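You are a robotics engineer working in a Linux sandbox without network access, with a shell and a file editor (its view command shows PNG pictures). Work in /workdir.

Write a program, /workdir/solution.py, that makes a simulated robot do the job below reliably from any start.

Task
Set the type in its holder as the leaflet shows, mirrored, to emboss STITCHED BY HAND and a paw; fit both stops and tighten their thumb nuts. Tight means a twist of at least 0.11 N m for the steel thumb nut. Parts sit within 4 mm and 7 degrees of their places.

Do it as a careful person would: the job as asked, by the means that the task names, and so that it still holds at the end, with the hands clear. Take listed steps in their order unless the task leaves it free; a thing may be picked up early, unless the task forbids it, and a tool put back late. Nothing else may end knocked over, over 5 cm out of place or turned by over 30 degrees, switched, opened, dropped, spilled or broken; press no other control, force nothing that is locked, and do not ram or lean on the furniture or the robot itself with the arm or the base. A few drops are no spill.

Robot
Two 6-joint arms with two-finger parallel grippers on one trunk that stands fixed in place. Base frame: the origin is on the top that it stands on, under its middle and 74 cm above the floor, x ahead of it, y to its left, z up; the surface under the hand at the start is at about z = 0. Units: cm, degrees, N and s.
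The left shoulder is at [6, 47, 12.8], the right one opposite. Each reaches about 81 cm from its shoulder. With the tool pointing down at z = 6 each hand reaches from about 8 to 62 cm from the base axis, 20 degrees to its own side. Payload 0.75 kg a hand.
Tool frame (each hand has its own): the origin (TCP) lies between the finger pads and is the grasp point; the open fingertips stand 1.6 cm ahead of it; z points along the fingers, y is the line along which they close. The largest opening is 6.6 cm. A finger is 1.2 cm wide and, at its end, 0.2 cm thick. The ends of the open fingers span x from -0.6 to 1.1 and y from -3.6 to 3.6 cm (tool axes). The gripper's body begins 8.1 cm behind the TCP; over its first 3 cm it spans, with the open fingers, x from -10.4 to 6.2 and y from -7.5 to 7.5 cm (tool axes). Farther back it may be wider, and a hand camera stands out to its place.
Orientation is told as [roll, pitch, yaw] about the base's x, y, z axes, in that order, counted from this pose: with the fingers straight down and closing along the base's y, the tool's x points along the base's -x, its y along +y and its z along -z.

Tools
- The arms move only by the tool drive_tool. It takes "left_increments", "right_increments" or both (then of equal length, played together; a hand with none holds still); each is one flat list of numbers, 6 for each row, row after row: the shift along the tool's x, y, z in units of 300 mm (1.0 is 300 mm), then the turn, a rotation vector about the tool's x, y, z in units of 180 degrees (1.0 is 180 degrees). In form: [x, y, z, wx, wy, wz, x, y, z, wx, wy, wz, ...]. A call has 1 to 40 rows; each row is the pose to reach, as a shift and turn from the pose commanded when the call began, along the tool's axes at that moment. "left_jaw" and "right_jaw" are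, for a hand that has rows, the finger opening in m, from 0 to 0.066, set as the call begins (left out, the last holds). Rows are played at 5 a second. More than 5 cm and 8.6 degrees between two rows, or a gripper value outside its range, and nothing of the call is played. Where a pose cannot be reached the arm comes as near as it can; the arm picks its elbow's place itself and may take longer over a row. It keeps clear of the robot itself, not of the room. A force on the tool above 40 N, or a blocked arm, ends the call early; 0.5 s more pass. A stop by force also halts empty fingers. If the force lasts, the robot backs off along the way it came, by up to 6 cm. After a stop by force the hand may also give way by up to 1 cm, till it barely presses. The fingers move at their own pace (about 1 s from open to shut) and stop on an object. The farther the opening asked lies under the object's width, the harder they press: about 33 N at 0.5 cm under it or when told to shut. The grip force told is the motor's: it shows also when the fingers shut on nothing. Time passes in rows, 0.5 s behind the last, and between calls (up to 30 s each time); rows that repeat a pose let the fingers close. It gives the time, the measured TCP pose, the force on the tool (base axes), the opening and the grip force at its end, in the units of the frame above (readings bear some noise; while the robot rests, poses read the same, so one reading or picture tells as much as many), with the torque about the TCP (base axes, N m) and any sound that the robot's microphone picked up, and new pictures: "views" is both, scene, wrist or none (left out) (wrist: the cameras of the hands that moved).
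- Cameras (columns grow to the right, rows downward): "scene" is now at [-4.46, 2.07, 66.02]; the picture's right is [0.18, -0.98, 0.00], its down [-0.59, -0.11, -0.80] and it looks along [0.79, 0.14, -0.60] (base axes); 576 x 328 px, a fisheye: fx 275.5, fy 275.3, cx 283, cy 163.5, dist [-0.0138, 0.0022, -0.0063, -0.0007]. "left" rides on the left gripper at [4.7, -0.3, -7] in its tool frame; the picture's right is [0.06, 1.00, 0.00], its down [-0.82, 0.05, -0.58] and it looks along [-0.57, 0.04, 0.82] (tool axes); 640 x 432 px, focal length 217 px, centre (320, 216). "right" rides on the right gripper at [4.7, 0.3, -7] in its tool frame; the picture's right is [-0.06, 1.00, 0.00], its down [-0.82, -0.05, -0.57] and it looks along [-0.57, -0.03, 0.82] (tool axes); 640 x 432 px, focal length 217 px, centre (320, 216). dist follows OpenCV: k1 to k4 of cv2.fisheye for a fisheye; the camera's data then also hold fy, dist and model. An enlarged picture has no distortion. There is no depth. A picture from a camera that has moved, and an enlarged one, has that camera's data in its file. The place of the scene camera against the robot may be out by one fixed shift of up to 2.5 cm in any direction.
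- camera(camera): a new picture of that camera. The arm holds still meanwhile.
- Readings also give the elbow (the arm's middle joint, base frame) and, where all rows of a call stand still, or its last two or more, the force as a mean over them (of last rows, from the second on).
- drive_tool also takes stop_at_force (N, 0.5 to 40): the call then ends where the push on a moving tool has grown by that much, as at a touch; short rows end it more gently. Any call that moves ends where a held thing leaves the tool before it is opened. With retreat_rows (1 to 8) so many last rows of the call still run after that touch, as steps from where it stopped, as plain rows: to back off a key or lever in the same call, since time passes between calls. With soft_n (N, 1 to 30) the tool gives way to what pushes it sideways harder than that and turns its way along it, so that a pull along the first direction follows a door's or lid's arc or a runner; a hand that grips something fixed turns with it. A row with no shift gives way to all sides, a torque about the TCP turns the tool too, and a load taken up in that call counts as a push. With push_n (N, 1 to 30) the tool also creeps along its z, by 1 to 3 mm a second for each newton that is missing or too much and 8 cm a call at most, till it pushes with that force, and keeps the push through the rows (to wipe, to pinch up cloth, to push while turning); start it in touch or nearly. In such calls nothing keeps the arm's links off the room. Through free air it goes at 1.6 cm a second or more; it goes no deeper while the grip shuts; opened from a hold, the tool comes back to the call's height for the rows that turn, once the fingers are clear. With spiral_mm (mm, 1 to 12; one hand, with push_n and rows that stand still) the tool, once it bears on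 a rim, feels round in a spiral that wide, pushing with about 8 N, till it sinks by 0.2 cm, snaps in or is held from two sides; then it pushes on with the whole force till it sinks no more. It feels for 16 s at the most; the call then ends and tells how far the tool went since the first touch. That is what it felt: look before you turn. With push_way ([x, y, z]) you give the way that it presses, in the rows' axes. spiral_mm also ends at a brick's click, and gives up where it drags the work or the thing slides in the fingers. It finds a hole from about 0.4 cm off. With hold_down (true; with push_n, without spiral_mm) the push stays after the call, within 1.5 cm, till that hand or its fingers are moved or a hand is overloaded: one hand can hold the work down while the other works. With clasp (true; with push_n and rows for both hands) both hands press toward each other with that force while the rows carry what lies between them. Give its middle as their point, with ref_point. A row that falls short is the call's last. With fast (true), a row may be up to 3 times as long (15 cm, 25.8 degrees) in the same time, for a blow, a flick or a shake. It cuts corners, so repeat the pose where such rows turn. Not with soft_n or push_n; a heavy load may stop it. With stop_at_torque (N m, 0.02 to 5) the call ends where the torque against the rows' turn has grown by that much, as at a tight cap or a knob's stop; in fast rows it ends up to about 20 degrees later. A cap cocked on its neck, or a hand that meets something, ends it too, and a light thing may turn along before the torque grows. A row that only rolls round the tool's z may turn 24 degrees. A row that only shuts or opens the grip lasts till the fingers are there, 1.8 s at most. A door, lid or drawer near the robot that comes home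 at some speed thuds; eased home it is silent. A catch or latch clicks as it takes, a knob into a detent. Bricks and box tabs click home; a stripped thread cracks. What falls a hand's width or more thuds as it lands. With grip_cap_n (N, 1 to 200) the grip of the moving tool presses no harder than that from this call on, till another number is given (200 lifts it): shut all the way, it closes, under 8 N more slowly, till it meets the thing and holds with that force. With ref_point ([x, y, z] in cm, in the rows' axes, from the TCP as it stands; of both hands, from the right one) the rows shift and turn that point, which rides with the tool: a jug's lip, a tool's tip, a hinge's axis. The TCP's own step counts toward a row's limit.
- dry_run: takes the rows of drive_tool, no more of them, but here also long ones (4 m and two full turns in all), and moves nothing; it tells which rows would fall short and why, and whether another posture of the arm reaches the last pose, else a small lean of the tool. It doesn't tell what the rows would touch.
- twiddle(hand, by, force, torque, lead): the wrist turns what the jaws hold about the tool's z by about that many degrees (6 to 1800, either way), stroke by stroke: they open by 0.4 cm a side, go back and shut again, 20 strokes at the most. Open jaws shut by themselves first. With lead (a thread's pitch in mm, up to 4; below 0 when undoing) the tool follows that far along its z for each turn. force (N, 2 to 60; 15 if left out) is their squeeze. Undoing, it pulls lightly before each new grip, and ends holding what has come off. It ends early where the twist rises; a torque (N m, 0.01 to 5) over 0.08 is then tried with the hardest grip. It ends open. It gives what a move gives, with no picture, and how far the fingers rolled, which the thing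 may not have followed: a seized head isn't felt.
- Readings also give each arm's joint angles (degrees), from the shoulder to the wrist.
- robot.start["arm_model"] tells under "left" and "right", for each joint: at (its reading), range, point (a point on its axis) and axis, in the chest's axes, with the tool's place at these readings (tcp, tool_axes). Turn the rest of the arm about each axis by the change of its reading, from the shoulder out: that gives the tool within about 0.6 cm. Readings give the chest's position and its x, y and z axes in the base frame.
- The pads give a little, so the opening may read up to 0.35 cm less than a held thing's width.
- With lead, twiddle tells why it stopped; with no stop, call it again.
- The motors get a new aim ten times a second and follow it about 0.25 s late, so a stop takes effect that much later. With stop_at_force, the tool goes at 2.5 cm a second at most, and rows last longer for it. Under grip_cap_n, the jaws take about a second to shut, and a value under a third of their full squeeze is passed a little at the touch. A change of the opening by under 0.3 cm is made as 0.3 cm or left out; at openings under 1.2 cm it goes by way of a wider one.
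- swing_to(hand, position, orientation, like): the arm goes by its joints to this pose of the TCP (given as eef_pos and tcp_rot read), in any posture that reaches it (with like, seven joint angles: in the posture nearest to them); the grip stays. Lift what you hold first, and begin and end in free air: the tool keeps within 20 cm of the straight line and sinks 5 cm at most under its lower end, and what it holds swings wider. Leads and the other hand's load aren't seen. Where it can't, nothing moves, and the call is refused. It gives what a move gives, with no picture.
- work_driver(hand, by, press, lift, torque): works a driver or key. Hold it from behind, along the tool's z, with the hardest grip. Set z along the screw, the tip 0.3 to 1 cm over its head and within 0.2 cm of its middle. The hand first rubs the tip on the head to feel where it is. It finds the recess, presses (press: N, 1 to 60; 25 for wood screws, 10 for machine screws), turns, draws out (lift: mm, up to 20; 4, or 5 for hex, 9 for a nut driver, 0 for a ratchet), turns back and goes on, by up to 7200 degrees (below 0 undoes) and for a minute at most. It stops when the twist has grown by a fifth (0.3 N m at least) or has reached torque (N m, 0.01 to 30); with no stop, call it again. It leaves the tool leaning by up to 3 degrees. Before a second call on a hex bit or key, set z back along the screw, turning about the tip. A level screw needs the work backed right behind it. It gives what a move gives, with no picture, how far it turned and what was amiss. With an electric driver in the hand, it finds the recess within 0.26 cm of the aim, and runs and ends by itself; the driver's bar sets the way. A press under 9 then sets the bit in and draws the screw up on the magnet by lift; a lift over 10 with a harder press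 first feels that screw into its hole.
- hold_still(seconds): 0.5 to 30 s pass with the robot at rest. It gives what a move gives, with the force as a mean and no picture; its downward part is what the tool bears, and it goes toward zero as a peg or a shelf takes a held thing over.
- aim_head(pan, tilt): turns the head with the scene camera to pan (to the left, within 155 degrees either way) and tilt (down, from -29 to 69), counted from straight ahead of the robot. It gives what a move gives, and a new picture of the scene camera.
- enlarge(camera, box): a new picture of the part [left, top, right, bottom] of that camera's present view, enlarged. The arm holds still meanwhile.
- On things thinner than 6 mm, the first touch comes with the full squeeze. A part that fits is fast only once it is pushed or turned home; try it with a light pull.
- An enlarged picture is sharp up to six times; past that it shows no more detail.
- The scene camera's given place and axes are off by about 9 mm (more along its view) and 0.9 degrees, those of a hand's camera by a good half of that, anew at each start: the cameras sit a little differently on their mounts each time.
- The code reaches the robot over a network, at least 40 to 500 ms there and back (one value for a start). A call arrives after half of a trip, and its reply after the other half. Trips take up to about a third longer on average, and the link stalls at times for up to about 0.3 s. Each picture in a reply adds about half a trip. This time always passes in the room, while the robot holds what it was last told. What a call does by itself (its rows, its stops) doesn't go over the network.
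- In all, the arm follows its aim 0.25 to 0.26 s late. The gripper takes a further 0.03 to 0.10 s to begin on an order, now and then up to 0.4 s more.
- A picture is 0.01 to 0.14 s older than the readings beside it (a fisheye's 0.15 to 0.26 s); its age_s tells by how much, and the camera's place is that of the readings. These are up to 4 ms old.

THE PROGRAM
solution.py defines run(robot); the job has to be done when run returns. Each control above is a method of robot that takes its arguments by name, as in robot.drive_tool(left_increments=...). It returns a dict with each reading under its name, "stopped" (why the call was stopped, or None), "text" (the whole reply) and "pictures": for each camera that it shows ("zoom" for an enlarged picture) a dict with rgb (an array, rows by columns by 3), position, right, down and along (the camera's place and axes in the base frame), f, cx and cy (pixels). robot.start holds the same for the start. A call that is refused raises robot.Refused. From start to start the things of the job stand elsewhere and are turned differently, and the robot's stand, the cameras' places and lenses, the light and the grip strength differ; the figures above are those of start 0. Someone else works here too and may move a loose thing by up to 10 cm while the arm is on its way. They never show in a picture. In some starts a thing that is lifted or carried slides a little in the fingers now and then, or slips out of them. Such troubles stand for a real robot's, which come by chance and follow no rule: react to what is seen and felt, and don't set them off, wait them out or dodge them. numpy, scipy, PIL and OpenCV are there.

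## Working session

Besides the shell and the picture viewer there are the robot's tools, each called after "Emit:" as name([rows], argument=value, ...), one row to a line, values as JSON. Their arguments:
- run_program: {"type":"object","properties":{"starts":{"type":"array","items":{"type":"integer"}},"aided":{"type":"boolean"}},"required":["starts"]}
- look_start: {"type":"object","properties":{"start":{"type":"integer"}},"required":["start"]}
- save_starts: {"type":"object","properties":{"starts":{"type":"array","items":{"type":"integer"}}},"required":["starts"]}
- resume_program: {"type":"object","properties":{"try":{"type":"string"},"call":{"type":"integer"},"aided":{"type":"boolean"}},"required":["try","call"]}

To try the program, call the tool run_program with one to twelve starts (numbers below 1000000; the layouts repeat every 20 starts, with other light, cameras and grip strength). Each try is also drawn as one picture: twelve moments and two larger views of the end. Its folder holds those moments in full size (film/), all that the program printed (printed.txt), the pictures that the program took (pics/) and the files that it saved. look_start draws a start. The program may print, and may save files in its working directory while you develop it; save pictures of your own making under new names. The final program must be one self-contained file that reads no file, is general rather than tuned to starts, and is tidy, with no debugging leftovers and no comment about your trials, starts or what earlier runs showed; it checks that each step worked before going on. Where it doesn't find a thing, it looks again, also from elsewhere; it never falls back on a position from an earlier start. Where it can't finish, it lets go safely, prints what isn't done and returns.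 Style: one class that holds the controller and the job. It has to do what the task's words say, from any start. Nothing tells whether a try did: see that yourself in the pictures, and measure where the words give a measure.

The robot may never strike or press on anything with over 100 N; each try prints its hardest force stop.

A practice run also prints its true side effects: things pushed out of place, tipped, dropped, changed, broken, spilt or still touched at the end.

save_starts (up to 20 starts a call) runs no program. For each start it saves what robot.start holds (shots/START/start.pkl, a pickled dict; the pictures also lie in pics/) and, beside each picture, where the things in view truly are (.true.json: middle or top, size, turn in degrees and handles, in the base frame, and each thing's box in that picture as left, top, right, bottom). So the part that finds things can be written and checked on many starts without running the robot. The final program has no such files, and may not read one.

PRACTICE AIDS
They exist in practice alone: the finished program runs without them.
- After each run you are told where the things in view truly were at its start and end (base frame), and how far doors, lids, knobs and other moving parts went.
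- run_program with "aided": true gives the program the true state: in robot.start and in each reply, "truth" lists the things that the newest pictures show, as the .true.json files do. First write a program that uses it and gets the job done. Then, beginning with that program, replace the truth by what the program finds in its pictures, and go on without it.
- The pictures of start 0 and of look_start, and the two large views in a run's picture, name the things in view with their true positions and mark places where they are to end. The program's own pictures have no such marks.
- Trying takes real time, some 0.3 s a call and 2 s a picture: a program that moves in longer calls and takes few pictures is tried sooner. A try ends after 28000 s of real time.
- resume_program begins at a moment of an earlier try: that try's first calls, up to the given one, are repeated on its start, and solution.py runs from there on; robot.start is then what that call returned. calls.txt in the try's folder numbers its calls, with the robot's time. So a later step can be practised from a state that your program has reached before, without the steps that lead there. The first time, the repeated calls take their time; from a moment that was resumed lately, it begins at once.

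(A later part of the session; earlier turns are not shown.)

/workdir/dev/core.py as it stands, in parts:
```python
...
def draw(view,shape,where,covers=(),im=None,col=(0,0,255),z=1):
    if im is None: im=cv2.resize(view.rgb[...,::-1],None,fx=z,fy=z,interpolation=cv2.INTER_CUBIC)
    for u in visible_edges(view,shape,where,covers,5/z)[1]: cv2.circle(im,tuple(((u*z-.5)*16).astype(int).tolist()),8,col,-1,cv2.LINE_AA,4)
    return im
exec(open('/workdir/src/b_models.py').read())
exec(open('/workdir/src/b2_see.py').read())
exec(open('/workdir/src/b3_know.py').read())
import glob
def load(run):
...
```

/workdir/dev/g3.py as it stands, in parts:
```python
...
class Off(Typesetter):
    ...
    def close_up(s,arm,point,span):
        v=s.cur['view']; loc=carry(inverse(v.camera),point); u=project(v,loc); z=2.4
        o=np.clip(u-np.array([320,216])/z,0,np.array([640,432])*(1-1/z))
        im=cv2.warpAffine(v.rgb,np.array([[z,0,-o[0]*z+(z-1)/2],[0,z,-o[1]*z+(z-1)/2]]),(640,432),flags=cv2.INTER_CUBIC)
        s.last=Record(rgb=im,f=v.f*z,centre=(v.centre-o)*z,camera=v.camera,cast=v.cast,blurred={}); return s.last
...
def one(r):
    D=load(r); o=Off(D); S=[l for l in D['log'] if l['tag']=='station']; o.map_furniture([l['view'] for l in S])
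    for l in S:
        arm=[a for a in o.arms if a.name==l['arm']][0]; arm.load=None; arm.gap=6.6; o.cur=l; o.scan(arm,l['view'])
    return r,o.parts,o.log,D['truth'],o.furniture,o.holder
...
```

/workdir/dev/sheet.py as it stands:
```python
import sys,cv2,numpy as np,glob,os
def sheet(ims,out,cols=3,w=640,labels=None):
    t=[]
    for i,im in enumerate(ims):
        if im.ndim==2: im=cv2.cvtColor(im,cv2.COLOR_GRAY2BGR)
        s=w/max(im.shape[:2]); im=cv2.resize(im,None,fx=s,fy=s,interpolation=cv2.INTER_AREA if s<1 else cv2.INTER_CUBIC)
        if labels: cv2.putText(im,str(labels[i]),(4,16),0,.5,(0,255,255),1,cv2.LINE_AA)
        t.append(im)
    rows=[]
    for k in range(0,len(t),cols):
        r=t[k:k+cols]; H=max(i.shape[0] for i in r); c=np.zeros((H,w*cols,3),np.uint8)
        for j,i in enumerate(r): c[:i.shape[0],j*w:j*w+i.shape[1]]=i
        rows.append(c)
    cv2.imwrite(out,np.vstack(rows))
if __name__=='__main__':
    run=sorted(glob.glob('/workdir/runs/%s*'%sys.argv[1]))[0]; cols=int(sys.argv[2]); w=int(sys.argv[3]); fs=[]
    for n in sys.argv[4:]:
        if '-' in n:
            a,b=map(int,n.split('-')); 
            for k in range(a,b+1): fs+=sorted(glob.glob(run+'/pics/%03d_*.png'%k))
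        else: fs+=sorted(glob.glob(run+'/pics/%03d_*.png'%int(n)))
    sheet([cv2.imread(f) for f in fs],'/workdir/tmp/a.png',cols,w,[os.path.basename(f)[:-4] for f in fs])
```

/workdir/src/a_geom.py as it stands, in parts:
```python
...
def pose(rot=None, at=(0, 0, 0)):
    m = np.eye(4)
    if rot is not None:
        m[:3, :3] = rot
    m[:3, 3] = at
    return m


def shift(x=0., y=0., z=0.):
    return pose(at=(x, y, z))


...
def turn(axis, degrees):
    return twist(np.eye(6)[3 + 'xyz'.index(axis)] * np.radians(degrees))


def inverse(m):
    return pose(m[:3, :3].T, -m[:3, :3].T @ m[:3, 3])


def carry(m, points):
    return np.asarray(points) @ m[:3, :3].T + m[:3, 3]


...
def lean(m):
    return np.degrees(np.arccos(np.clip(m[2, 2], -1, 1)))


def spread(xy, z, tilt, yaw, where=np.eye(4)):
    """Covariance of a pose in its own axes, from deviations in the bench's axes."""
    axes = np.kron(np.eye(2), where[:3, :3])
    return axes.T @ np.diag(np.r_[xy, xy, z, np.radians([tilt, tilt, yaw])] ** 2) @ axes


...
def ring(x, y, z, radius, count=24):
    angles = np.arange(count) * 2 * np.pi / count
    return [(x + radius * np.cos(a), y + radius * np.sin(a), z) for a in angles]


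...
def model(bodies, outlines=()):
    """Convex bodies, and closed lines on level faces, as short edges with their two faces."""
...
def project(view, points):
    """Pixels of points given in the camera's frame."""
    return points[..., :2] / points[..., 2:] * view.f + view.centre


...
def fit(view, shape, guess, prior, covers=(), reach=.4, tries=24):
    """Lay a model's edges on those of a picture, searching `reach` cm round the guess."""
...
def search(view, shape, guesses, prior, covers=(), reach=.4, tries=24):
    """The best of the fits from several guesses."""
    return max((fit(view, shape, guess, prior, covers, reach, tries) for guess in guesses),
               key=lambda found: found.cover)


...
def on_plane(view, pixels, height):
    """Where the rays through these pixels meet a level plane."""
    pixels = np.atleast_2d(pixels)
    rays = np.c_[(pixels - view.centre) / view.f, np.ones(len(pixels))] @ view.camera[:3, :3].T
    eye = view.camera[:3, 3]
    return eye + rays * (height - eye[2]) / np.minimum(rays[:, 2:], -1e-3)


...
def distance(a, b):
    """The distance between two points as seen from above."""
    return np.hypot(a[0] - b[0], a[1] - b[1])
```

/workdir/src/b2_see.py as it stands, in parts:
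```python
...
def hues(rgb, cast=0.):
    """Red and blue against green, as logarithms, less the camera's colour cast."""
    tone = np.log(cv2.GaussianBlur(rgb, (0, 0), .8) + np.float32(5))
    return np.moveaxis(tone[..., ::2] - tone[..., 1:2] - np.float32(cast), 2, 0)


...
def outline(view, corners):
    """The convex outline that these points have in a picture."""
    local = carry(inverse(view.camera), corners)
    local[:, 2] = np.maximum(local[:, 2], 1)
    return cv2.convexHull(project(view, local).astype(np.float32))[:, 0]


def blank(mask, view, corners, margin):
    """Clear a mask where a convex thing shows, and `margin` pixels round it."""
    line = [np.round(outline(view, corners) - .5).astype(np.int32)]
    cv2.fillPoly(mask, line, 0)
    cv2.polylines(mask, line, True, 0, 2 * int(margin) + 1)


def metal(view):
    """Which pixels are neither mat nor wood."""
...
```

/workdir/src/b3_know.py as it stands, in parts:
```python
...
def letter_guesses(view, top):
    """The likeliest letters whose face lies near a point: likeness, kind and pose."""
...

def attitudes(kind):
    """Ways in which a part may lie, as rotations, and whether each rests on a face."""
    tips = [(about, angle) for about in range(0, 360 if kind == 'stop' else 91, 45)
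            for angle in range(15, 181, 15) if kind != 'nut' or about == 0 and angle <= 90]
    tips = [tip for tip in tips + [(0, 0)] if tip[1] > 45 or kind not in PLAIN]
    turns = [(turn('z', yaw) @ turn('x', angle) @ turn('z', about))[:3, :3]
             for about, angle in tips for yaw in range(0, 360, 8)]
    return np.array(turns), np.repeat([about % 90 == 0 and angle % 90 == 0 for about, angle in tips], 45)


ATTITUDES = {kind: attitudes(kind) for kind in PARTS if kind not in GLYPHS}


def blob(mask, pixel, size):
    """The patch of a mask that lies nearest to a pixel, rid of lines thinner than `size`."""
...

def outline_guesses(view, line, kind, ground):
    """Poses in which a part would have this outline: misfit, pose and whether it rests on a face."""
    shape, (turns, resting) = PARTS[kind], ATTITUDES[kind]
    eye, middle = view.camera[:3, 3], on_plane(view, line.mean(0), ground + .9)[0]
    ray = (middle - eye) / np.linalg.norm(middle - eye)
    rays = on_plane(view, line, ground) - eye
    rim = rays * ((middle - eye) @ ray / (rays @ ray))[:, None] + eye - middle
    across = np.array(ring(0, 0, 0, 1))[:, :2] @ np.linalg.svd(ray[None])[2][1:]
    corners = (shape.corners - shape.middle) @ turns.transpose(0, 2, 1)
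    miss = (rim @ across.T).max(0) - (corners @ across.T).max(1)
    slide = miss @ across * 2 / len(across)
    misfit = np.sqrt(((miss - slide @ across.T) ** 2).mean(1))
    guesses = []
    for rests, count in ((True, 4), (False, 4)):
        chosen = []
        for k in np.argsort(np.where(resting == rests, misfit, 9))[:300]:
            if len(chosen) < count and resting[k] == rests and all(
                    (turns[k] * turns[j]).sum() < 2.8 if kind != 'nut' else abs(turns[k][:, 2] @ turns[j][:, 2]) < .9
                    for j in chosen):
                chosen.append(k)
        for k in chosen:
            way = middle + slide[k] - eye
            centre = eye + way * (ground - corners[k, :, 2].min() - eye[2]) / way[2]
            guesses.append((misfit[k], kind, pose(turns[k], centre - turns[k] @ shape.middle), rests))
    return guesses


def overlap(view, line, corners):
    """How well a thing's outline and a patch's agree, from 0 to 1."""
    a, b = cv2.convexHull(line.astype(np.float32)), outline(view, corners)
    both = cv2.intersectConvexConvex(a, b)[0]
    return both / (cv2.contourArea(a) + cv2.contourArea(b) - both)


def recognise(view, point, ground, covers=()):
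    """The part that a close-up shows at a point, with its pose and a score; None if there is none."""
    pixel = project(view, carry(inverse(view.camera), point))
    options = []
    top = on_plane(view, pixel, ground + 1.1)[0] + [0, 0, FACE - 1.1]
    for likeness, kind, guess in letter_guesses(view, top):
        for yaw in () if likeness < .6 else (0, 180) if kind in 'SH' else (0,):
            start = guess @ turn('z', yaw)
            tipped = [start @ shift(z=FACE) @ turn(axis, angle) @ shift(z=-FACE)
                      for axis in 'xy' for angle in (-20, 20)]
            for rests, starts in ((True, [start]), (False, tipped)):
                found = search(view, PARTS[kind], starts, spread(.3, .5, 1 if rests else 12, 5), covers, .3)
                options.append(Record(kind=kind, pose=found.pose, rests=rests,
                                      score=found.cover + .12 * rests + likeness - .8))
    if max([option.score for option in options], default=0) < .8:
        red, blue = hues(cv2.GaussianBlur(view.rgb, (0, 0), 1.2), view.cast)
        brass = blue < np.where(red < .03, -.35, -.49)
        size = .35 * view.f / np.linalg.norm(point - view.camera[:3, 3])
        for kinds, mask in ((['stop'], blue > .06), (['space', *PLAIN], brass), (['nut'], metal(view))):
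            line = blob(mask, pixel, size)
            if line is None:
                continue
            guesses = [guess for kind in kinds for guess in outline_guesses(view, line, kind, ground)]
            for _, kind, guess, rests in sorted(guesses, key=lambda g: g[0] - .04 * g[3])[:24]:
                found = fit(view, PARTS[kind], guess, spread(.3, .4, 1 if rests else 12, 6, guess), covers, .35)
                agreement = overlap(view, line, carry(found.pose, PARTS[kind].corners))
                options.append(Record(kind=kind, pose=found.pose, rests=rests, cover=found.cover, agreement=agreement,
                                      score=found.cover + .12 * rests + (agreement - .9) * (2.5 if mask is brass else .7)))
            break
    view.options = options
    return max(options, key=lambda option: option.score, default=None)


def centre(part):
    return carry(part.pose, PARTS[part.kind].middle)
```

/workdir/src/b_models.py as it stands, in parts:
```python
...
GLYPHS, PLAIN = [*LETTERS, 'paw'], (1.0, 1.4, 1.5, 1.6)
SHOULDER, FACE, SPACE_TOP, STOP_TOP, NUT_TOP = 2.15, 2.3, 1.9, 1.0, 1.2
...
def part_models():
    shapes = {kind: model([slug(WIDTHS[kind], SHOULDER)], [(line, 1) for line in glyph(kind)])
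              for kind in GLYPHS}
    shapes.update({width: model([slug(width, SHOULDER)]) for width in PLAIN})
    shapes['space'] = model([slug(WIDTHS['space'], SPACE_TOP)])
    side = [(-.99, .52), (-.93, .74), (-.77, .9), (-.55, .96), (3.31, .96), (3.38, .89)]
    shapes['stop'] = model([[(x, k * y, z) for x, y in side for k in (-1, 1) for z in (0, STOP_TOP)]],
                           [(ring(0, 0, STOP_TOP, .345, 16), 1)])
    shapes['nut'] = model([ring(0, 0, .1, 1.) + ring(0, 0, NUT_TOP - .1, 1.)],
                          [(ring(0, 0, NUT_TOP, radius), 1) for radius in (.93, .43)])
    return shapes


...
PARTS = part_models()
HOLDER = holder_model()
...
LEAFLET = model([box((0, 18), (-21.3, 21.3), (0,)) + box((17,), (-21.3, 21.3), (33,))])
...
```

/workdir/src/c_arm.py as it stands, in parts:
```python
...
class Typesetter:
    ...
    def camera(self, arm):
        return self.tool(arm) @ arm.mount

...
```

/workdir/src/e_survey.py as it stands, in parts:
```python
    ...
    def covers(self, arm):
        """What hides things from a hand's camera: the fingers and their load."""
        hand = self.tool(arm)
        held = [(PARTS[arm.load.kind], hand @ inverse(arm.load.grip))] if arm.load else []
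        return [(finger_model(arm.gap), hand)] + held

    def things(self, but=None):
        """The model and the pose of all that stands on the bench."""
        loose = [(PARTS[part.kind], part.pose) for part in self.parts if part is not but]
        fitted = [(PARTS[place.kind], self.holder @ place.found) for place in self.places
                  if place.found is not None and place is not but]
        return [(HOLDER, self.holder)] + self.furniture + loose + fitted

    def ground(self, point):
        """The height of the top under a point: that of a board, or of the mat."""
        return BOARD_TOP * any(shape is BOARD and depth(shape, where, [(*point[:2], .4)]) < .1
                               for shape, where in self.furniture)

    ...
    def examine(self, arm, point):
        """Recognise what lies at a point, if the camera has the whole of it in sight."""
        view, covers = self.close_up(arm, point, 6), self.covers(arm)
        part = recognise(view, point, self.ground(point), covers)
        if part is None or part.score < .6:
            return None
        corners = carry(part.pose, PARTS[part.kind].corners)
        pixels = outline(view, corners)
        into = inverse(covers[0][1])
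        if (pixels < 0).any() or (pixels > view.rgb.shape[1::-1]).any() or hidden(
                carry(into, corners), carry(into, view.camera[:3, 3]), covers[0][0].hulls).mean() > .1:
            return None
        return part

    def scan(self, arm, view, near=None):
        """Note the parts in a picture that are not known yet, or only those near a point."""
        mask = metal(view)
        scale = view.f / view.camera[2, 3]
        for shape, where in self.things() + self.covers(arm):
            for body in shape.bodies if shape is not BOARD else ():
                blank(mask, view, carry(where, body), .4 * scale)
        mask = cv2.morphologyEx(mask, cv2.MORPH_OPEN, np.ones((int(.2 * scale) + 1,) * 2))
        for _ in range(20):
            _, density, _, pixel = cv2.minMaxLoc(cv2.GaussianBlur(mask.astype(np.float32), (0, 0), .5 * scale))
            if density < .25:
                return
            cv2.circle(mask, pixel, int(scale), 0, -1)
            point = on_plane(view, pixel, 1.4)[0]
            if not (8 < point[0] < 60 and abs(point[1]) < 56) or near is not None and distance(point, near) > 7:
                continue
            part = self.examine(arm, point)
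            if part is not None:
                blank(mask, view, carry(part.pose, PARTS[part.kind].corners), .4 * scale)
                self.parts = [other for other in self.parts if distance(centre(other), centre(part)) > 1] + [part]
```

```bash
cd /workdir/dev; cat > g4.py <<'E'
from core import *
R=pickle.load(open('/workdir/tmp/g3.pkl','rb')); ims=[]; lab=[]
kind=sys.argv[1]; step=int(sys.argv[2]); seen=[]
for r,parts,log,truth,_,_ in R:
    for p,v,pt in log:
        O=[o for o in v.options if o.kind==kind and (kind!='stop' or lean(o.pose)<80)]
        if O and max(o.agreement for o in O)>.7 and all(q[0]!=r or distance(q[1],pt)>3 for q in seen):
            seen.append((r,pt)); o=max(O,key=lambda o:o.score)
            u=project(v,carry(inverse(v.camera),centre(o))).astype(int); h=130 if kind=='stop' else 80; x0=np.clip(u[0]-h,0,640-2*h); y0=np.clip(u[1]-h,0,432-2*h)
            ims.append(draw(v,PARTS[kind],o.pose,z=2)[2*y0:2*y0+4*h,2*x0:2*x0+4*h]); lab.append('%s t%d c%.2f a%.2f'%(r[9:],lean(o.pose),o.cover,o.agreement))
print(len(ims)); sheet(ims[::step][:24],sys.argv[3],8,240,lab[::step])
E
python g4.py stop 2 /workdir/tmp/a.png; python g4.py nut 1 /workdir/tmp/b.png; python -c "
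import cv2,numpy as np
cv2.imwrite('/workdir/tmp/a.png',np.vstack([cv2.imread('/workdir/tmp/a.png'),cv2.imread('/workdir/tmp/b.png')]))"
```

```text
41
43
```

View /workdir/tmp/a.png

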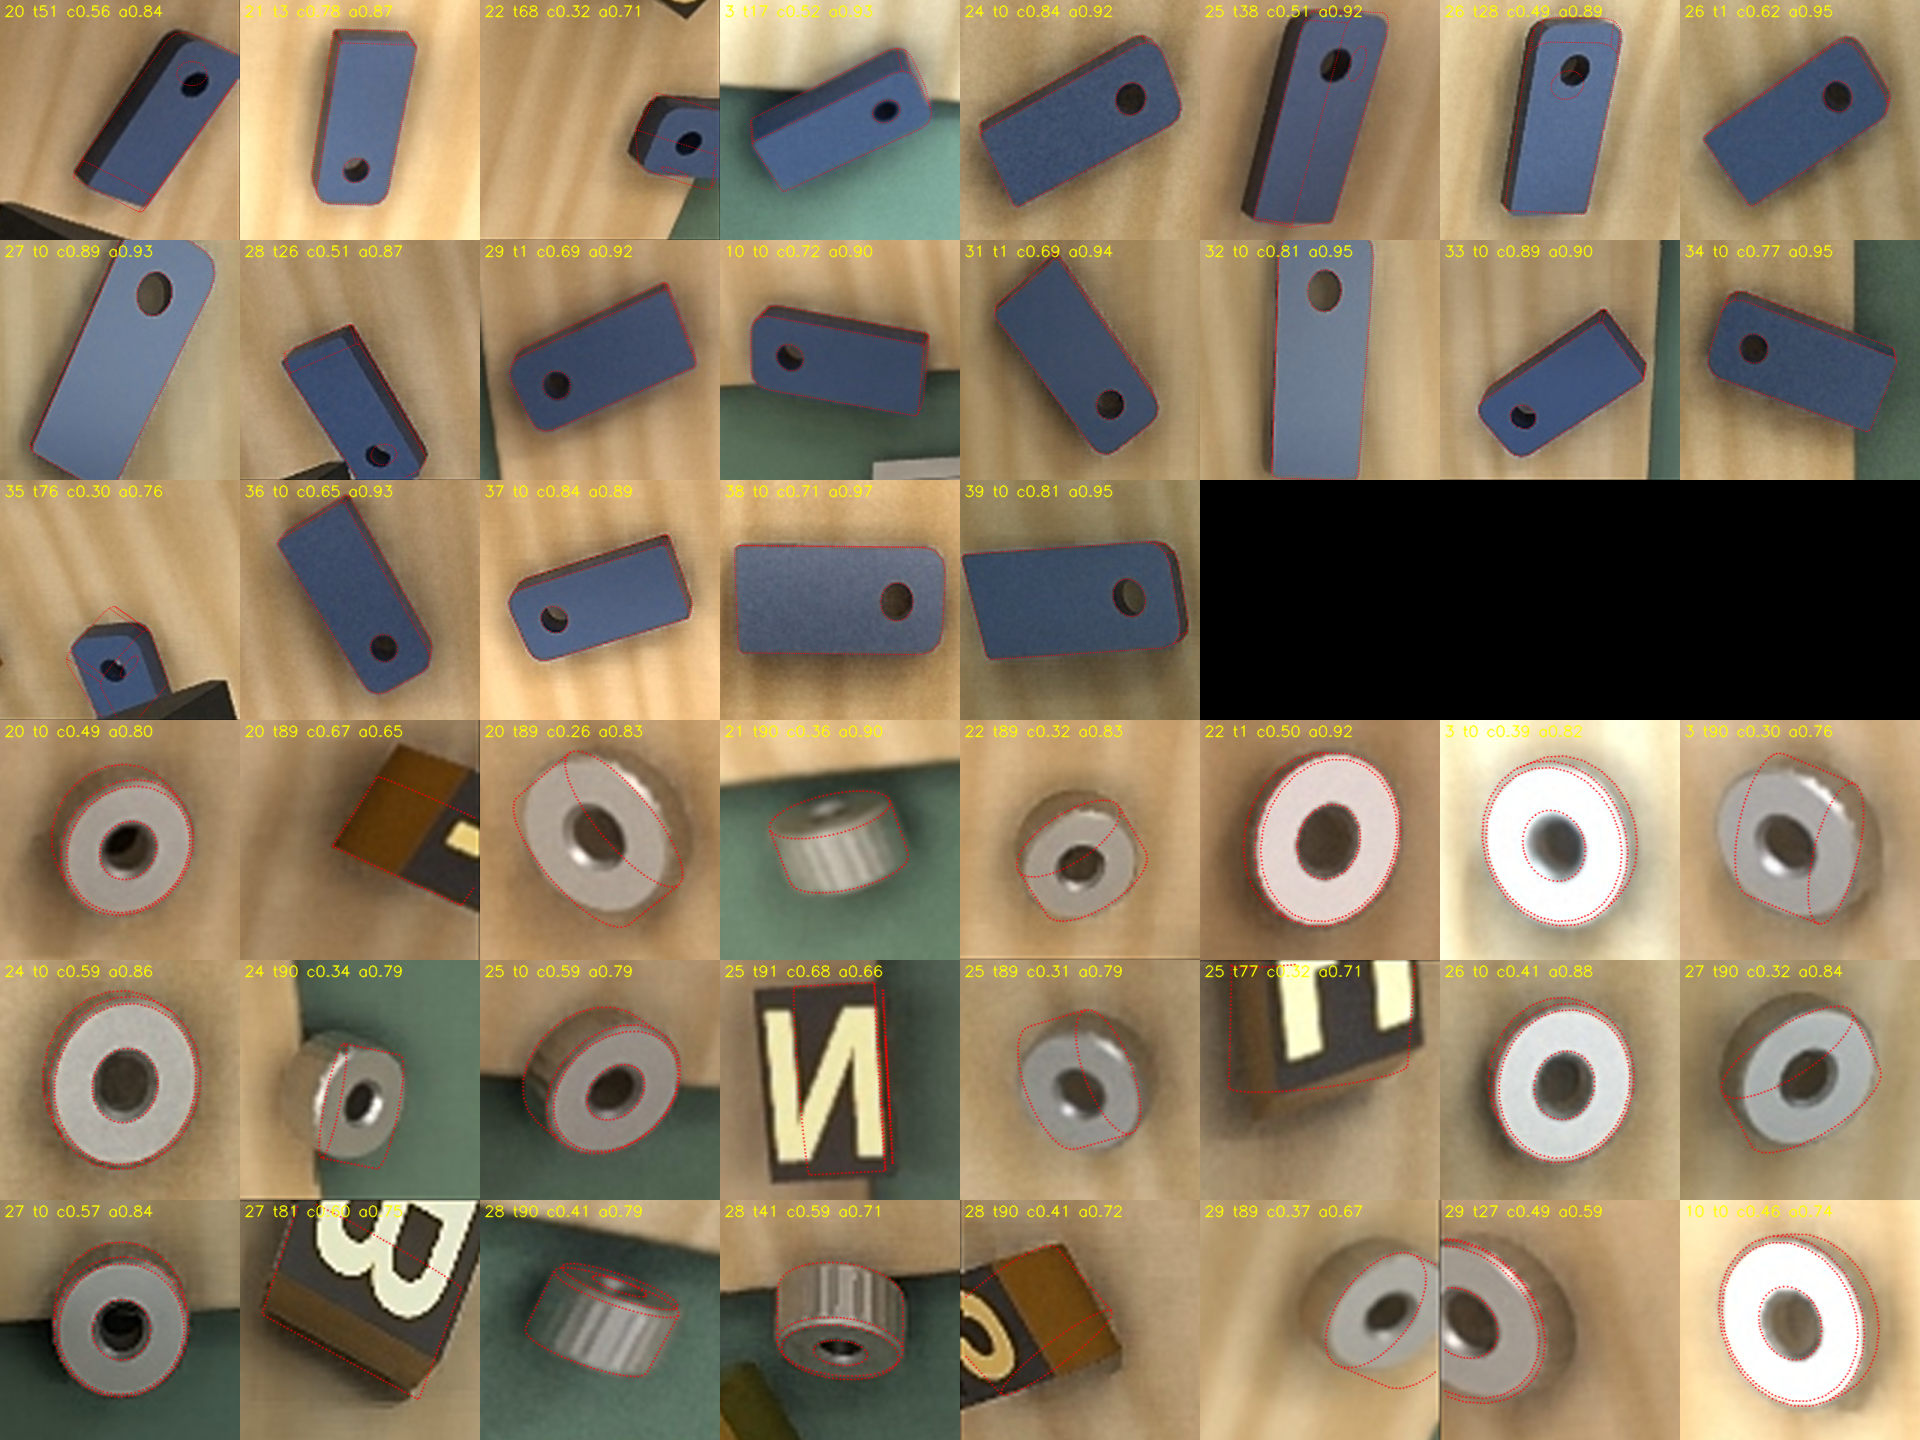

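```bash
cd /workdir; python - <<'E'
s=open('/workdir/src/b_models.py').read()
a=s.index("    shapes['stop'] ="); b=s.index("    return shapes")
s=s[:a]+'''    shapes['stop'] = model([[(x, k * y, z) for x, y in side for k in (-1, 1) for z in (0, STOP_TOP)]],
                           [(ring(0, 0, z, .345, 16), up) for z, up in ((0, -1), (STOP_TOP, 1))])
    shapes['nut'] = model([ring(0, 0, 0, .95) + ring(0, 0, NUT_TOP, .95)],
                          [(ring(0, 0, z, .38), up) for z, up in ((0, -1), (NUT_TOP, 1))])
'''+s[b:]
open('/workdir/src/b_models.py','w').write(s)
s=open('/workdir/src/b3_know.py').read()
a=s.index('def attitudes('); b=s.index('ATTITUDES =')
s=s[:a]+'''def attitudes(kind):
    """Ways in which a part may lie, as rotations; in groups, the first leaning, the others resting."""
    abouts = {'stop': range(0, 360, 45), 'nut': [0]}.get(kind, (0, 45, 90))
    angles = range(15, 91, 15) if kind in ('stop', 'nut') else range(60 if kind in PLAIN else 15, 181, 15)
    tips = [(about, angle) for about in abouts for angle in angles if angle < 180 or about == 0]
    tips += [(0, 0)] * (kind not in PLAIN)
    resting = [[(about, angle)] for about, angle in tips if about % 90 == 0 and angle % 90 == 0]
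    leaning = [tip for tip in tips if [tip] not in resting]
    return [np.array([(turn('z', yaw) @ turn('x', angle) @ turn('z', about))[:3, :3]
                      for about, angle in group for yaw in range(0, 360, 8)]) for group in [leaning] + resting]


'''+s[b:]
a=s.index('def outline_guesses('); b=s.index('def overlap(')
s=s[:a]+'''def outline_guesses(view, line, kind, ground):
    """Poses in which a part would have this outline: misfit, kind, pose and whether it rests."""
    shape, eye = PARTS[kind], view.camera[:3, 3]
    middle = on_plane(view, line.mean(0), ground + .9)[0] - eye
    rays = on_plane(view, line, ground) - eye
    rim = rays * (middle @ middle / (rays @ middle))[:, None] - middle
    across = np.array(ring(0, 0, 0, 1))[:, :2] @ np.linalg.svd(middle[None])[2][1:]
    guesses = []
    for group, turns in enumerate(ATTITUDES[kind]):
        corners = (shape.corners - shape.middle) @ turns.transpose(0, 2, 1)
        miss = (rim @ across.T).max(0) - (corners @ across.T).max(1)
        slide = miss @ across * 2 / len(across)
        misfit = np.sqrt(((miss - slide @ across.T) ** 2).mean(1))
        for _ in range(30 if kind == 'nut' else 4 if group else 6):
            k = misfit.argmin()
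            if np.isfinite(misfit[k]):
                way = middle + slide[k]
                place = eye + way * (ground * (group > 0) - corners[k, :, 2].min() - eye[2]) / way[2]
                guesses.append((misfit[k], kind, pose(turns[k], place - turns[k] @ shape.middle), group > 0))
            alike = abs(turns[:, :, 2] @ turns[k, :, 2]) if kind == 'nut' else (turns * turns[k]).sum((1, 2)) / 3
            misfit[alike > .93] = np.inf
    return guesses


'''+s[b:]
a=s.index('def overlap('); b=s.index('def recognise(')
s=s[:a]+'''def overlap(view, line, corners):
    """How well a thing's outline and a patch's agree, from 0 to 1."""
    a, b = cv2.convexHull(line.astype(np.float32)), outline(view, corners)
    both = cv2.intersectConvexConvex(a, b)[0]
    return both / (cv2.contourArea(a) + cv2.contourArea(b) - both)


def letter_options(view, point, covers):
    """The letters that may stand at a point, upright or leaning, with their scores."""
    for likeness, kind, guess in letter_guesses(view, point + [0, 0, FACE / 2]):
        for yaw in () if likeness < .6 else (0, 180) if kind in 'SH' else (0,):
            start = guess @ turn('z', yaw)
            tipped = [start @ shift(z=FACE) @ turn(axis, angle) @ shift(z=-FACE)
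                      for axis in 'xy' for angle in (-20, 20)]
            for rests, starts in ((True, [start]), (False, tipped)):
                found = search(view, PARTS[kind], starts, spread(.3, .5, 1 if rests else 12, 5), covers, .3)
                yield Record(kind=kind, pose=found.pose, rests=rests,
                             score=found.cover + .12 * rests + likeness - .8)


def plain_options(view, point, ground, covers):
    """The parts that show no letter and may lie at a point, by the colour there, with their scores."""
    pixel = project(view, carry(inverse(view.camera), point))
    size = .35 * view.f / np.linalg.norm(point - view.camera[:3, 3])
    red, blue = hues(cv2.GaussianBlur(view.rgb, (0, 0), 1.2), view.cast)
    brass = blue < np.where(red < .03, -.35, -.49)
    steel = (abs(red) < .1) & (blue > -.2) & (view.rgb[..., 1] > .55 * np.median(view.rgb[..., 1]))
    if blob(blue > .15, pixel, size) is not None:
        kinds, mask, weight = ['stop'], metal(view), 1
    elif blob(blue < -.7, pixel, size) is not None:
        kinds, mask, weight = ['space', *PLAIN], brass, 2.5
    elif blob(steel, pixel, size) is not None:
        kinds, mask, weight = ['nut'], metal(view), .5
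    else:
        return
    mask = mask.astype(np.uint8)
    for shape, where in covers:
        for body in shape.bodies:
            blank(mask, view, carry(where, body), size / 4)
    line = blob(mask, pixel, size)
    guesses = [] if line is None else [g for kind in kinds for g in outline_guesses(view, line, kind, ground)]
    for _, kind, guess, rests in sorted(guesses, key=lambda g: g[0] - .05 * g[3])[:40]:
        found = fit(view, PARTS[kind], guess, spread(.3, .4, 1 if rests else 12, 6, guess), covers, .4)
        agreement = overlap(view, line, carry(found.pose, PARTS[kind].corners))
        yield Record(kind=kind, pose=found.pose, rests=rests, cover=found.cover, agreement=agreement,
                     score=found.cover + .12 * rests + weight * (agreement - .9) + .25 * (kind == 'nut'))


def recognise(view, point, ground, covers=()):
    """The part that a close-up shows at a point, with its pose and a score; None if there is none."""
    point = on_plane(view, project(view, carry(inverse(view.camera), point)), ground + 1)[0]
    options = list(letter_options(view, point, covers))
    if max([option.score for option in options], default=0) < .8:
        options += plain_options(view, point, ground, covers)
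    view.options = options
    return max(options, key=lambda option: option.score, default=None)


def centre(part):
    return carry(part.pose, PARTS[part.kind].middle)
'''
open('/workdir/src/b3_know.py','w').write(s)
s=open('/workdir/src/e_survey.py').read()
s=s.replace('''        view, covers = self.close_up(arm, point, 6), self.covers(arm)
        part = recognise(view, point, self.ground(point), covers)
''','''        view, covers = self.close_up(arm, point, 7), self.covers(arm)
        covers += [(shape, where) for shape, where in self.things() if shape is not BOARD and (
            shape in (HOLDER, LEAFLET) or 1.5 < distance(carry(where, shape.middle), point) < 6)]
        part = recognise(view, point, self.ground(point), covers)
''')
s=s.replace("shape in (HOLDER, LEAFLET)","shape is HOLDER or shape is LEAFLET")
s=s.replace("""        for shape, where in self.things() + self.covers(arm):
            for body in shape.bodies if shape is not BOARD else ():
""","""        doubtful = [part.pose for part in self.parts if part.score < .8]
        for shape, where in self.things() + self.covers(arm):
            for body in () if shape is BOARD or any(where is other for other in doubtful) else shape.bodies:
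""")
s=s.replace("""                self.parts = [other for other in self.parts if distance(centre(other), centre(part)) > 1] + [part]""","""                same = [other for other in self.parts if distance(centre(other), centre(part)) < 1.4]
                self.parts = [other for other in self.parts if all(other is not one for one in same)]
                self.parts.append(max(same + [part], key=lambda one: one.score))""")
open('/workdir/src/e_survey.py','w').write(s)
E
cd dev; time OMP_NUM_THREADS=1 python g3.py; python g4.py stop 2 /workdir/tmp/a.png; python g4.py nut 1 /workdir/tmp/b.png; python -c "
import cv2,numpy as np
cv2.imwrite('/workdir/tmp/a.png',np.vstack([cv2.imread('/workdir/tmp/a.png'),cv2.imread('/workdir/tmp/b.png')]))"
```

```text
20 20 looks 50 miss S H D D | extra 1.4 1.6 1.6 1.6 | lean | min 0.82
21 22 looks 59 miss T H B paw | extra nut nut 1.6 1.5 1.4 1.4 | lean nut:65 nut:65 space:90 stop:19 nut:90 | min 0.65
22 20 looks 46 miss S T | extra 1.5 1.5 | lean nut:24 | min 0.85
3 19 looks 88 miss T H H E stop | extra 1.4 1.4 1.6 1.6 | lean 1.4:83 | min 0.69
24 20 looks 41 miss B paw | extra 1.5 1.4 | lean nut:9 nut:90 | min 0.73
25 20 looks 35 miss D A | extra 1.4 1.6 | lean | min 0.77
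26 20 looks 48 miss H | extra 1.5 | lean | min 0.76
27 20 looks 34 miss C | extra 1.6 | lean nut:15 | min 0.81
28 21 looks 63 miss I H B | extra nut 1.0 1.0 1.5 | lean nut:62 nut:89 nut:41 | min 0.69
29 21 looks 48 miss E D A N | extra 1.6 1.6 1.6 1.4 nut | lean nut:85 stop:28 nut:7 nut:11 | min 0.67
10 20 looks 32 miss S E N | extra 1.6 1.4 1.4 | lean nut:13 | min 0.80
31 20 looks 66 miss C H E D A | extra 1.0 1.6 1.6 1.6 1.5 | lean nut:11 | min 0.80
32 20 looks 28 miss T B Y | extra 1.0 1.5 1.4 | lean nut:89 stop:13 | min 0.68
33 20 looks 42 miss S T | extra 1.6 1.4 | lean nut:10 | min 0.70
34 20 looks 60 miss T H E B paw | extra nut 1.6 1.6 1.6 1.4 | lean nut:90 1.6:83 H:14 | min 0.70
35 20 looks 38 miss I H D | extra 1.5 1.0 1.6 | lean | min 0.68
36 20 looks 30 miss T H space | extra 1.4 1.0 1.6 | lean nut:6 | min 0.67
37 20 looks 32 miss C H N | extra 1.5 1.6 1.6 | lean stop:26 nut:90 | min 0.78
38 20 looks 37 miss I E Y | extra 1.4 1.6 1.0 | lean space:89 stop:22 | min 0.63
39 20 looks 29 miss T | extra 1.5 | lean nut:17 | min 0.83
40
39
real	2m29.829s
user	4m32.873s
sys	0m2.266s
```

```bash
cd /workdir; ls -la . src dev; wc -l src/*
```

```text
.:
total 72
drwxr-xr-x  9 agent agent  4096 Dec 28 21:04 .
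drwxr-xr-x 22 root  root   4096 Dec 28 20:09 ..
drwxr-xr-x  3 agent agent  4096 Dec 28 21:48 dev
drwxr-xr-x  2 agent agent  4096 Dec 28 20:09 pics
drwxr-xr-x 34 agent agent  4096 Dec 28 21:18 runs
drwxr-xr-x 22 agent agent  4096 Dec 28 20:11 shots
-rw-r--r--  1 agent agent 31438 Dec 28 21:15 solution.py
drwxr-xr-x  2 agent agent  4096 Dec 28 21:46 src
drwxr-xr-x  3 agent agent  4096 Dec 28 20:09 start0
drwxr-xr-x  2 agent agent  4096 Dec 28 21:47 tmp

dev:
total 168
drwxr-xr-x 3 agent agent 4096 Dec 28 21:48 .
drwxr-xr-x 9 agent agent 4096 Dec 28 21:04 ..
drwxr-xr-x 2 agent agent 4096 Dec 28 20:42 __pycache__
-rw-r--r-- 1 agent agent 3068 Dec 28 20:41 ba_finger.py
-rw-r--r-- 1 agent agent 2817 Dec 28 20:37 ba_holder.py
-rw-r--r-- 1 agent agent  918 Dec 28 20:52 band.py
-rw-r--r-- 1 agent agent  631 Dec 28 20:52 band2.py
-rw-r--r-- 1 agent agent  756 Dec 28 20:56 band3.py
-rw-r--r-- 1 agent agent  878 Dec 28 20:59 band4.py
-rw-r--r-- 1 agent agent 1716 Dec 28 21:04 blk.py
-rw-r--r-- 1 agent agent  799 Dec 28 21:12 c1.py
-rw-r--r-- 1 agent agent  515 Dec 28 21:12 c2.py
-rw-r--r-- 1 agent agent  391 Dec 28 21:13 c3.py
-rw-r--r-- 1 agent agent 2982 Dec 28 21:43 core.py
-rw-r--r-- 1 agent agent 2662 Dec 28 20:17 ex.py
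-rw-r--r-- 1 agent agent 1085 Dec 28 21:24 f1.py
-rw-r--r-- 1 agent agent 1118 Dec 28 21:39 f10.py
-rw-r--r-- 1 agent agent  668 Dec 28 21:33 f2.py
-rw-r--r-- 1 agent agent 1698 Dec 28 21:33 f3.py
-rw-r--r-- 1 agent agent 1298 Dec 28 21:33 f4.py
-rw-r--r-- 1 agent agent  661 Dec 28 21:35 f5.py
-rw-r--r-- 1 agent agent  454 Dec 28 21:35 f6.py
-rw-r--r-- 1 agent agent  987 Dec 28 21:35 f7.py
-rw-r--r-- 1 agent agent  822 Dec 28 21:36 f8.py
-rw-r--r-- 1 agent agent 1608 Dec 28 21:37 f9.py
-rw-r--r-- 1 agent agent  736 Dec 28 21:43 g1.py
-rw-r--r-- 1 agent agent 1181 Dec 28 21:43 g1r.py
-rw-r--r-- 1 agent agent  763 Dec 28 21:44 g2.py
-rw-r--r-- 1 agent agent 1764 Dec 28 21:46 g3.py
-rw-r--r-- 1 agent agent  833 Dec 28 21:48 g4.py
-rw-r--r-- 1 agent agent 1139 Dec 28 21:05 gly.py
-rw-r--r-- 1 agent agent  887 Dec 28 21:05 gly2.py
-rw-r--r-- 1 agent agent  952 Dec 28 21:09 harness.py
-rw-r--r-- 1 agent agent 1303 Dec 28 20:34 kin.py
-rw-r--r-- 1 agent agent 1132 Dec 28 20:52 lay.py
-rw-r--r-- 1 agent agent  996 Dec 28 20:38 pnp6.py
-rw-r--r-- 1 agent agent  422 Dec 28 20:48 sh2.py
-rw-r--r-- 1 agent agent 1157 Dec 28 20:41 sheet.py
-rw-r--r-- 1 agent agent 2256 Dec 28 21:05 stopnut.py
-rw-r--r-- 1 agent agent 1137 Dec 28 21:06 stopnut2.py
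-rw-r--r-- 1 agent agent 6127 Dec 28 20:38 vis.py

src:
total 80
drwxr-xr-x 2 agent agent  4096 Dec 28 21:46 .
drwxr-xr-x 9 agent agent  4096 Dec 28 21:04 ..
-rw-r--r-- 1 agent agent   491 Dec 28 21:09 _head.py
-rw-r--r-- 1 agent agent 10556 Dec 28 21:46 a_geom.py
-rw-r--r-- 1 agent agent  2837 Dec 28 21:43 b2_see.py
-rw-r--r-- 1 agent agent  8109 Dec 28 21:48 b3_know.py
-rw-r--r-- 1 agent agent  5041 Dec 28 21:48 b_models.py
-rw-r--r-- 1 agent agent 10557 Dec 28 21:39 c_arm.py
-rw-r--r-- 1 agent agent  4708 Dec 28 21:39 d_calibrate.py
-rw-r--r-- 1 agent agent  4445 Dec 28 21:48 e_survey.py
-rw-r--r-- 1 agent agent  1111 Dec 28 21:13 x_spots.py
-rw-r--r-- 1 agent agent  3378 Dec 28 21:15 x_survey.py
   12 src/_head.py
  237 src/a_geom.py
   65 src/b2_see.py
  149 src/b3_know.py
   96 src/b_models.py
  210 src/c_arm.py
   81 src/d_calibrate.py
   74 src/e_survey.py
   18 src/x_spots.py
   65 src/x_survey.py
 1007 total
```

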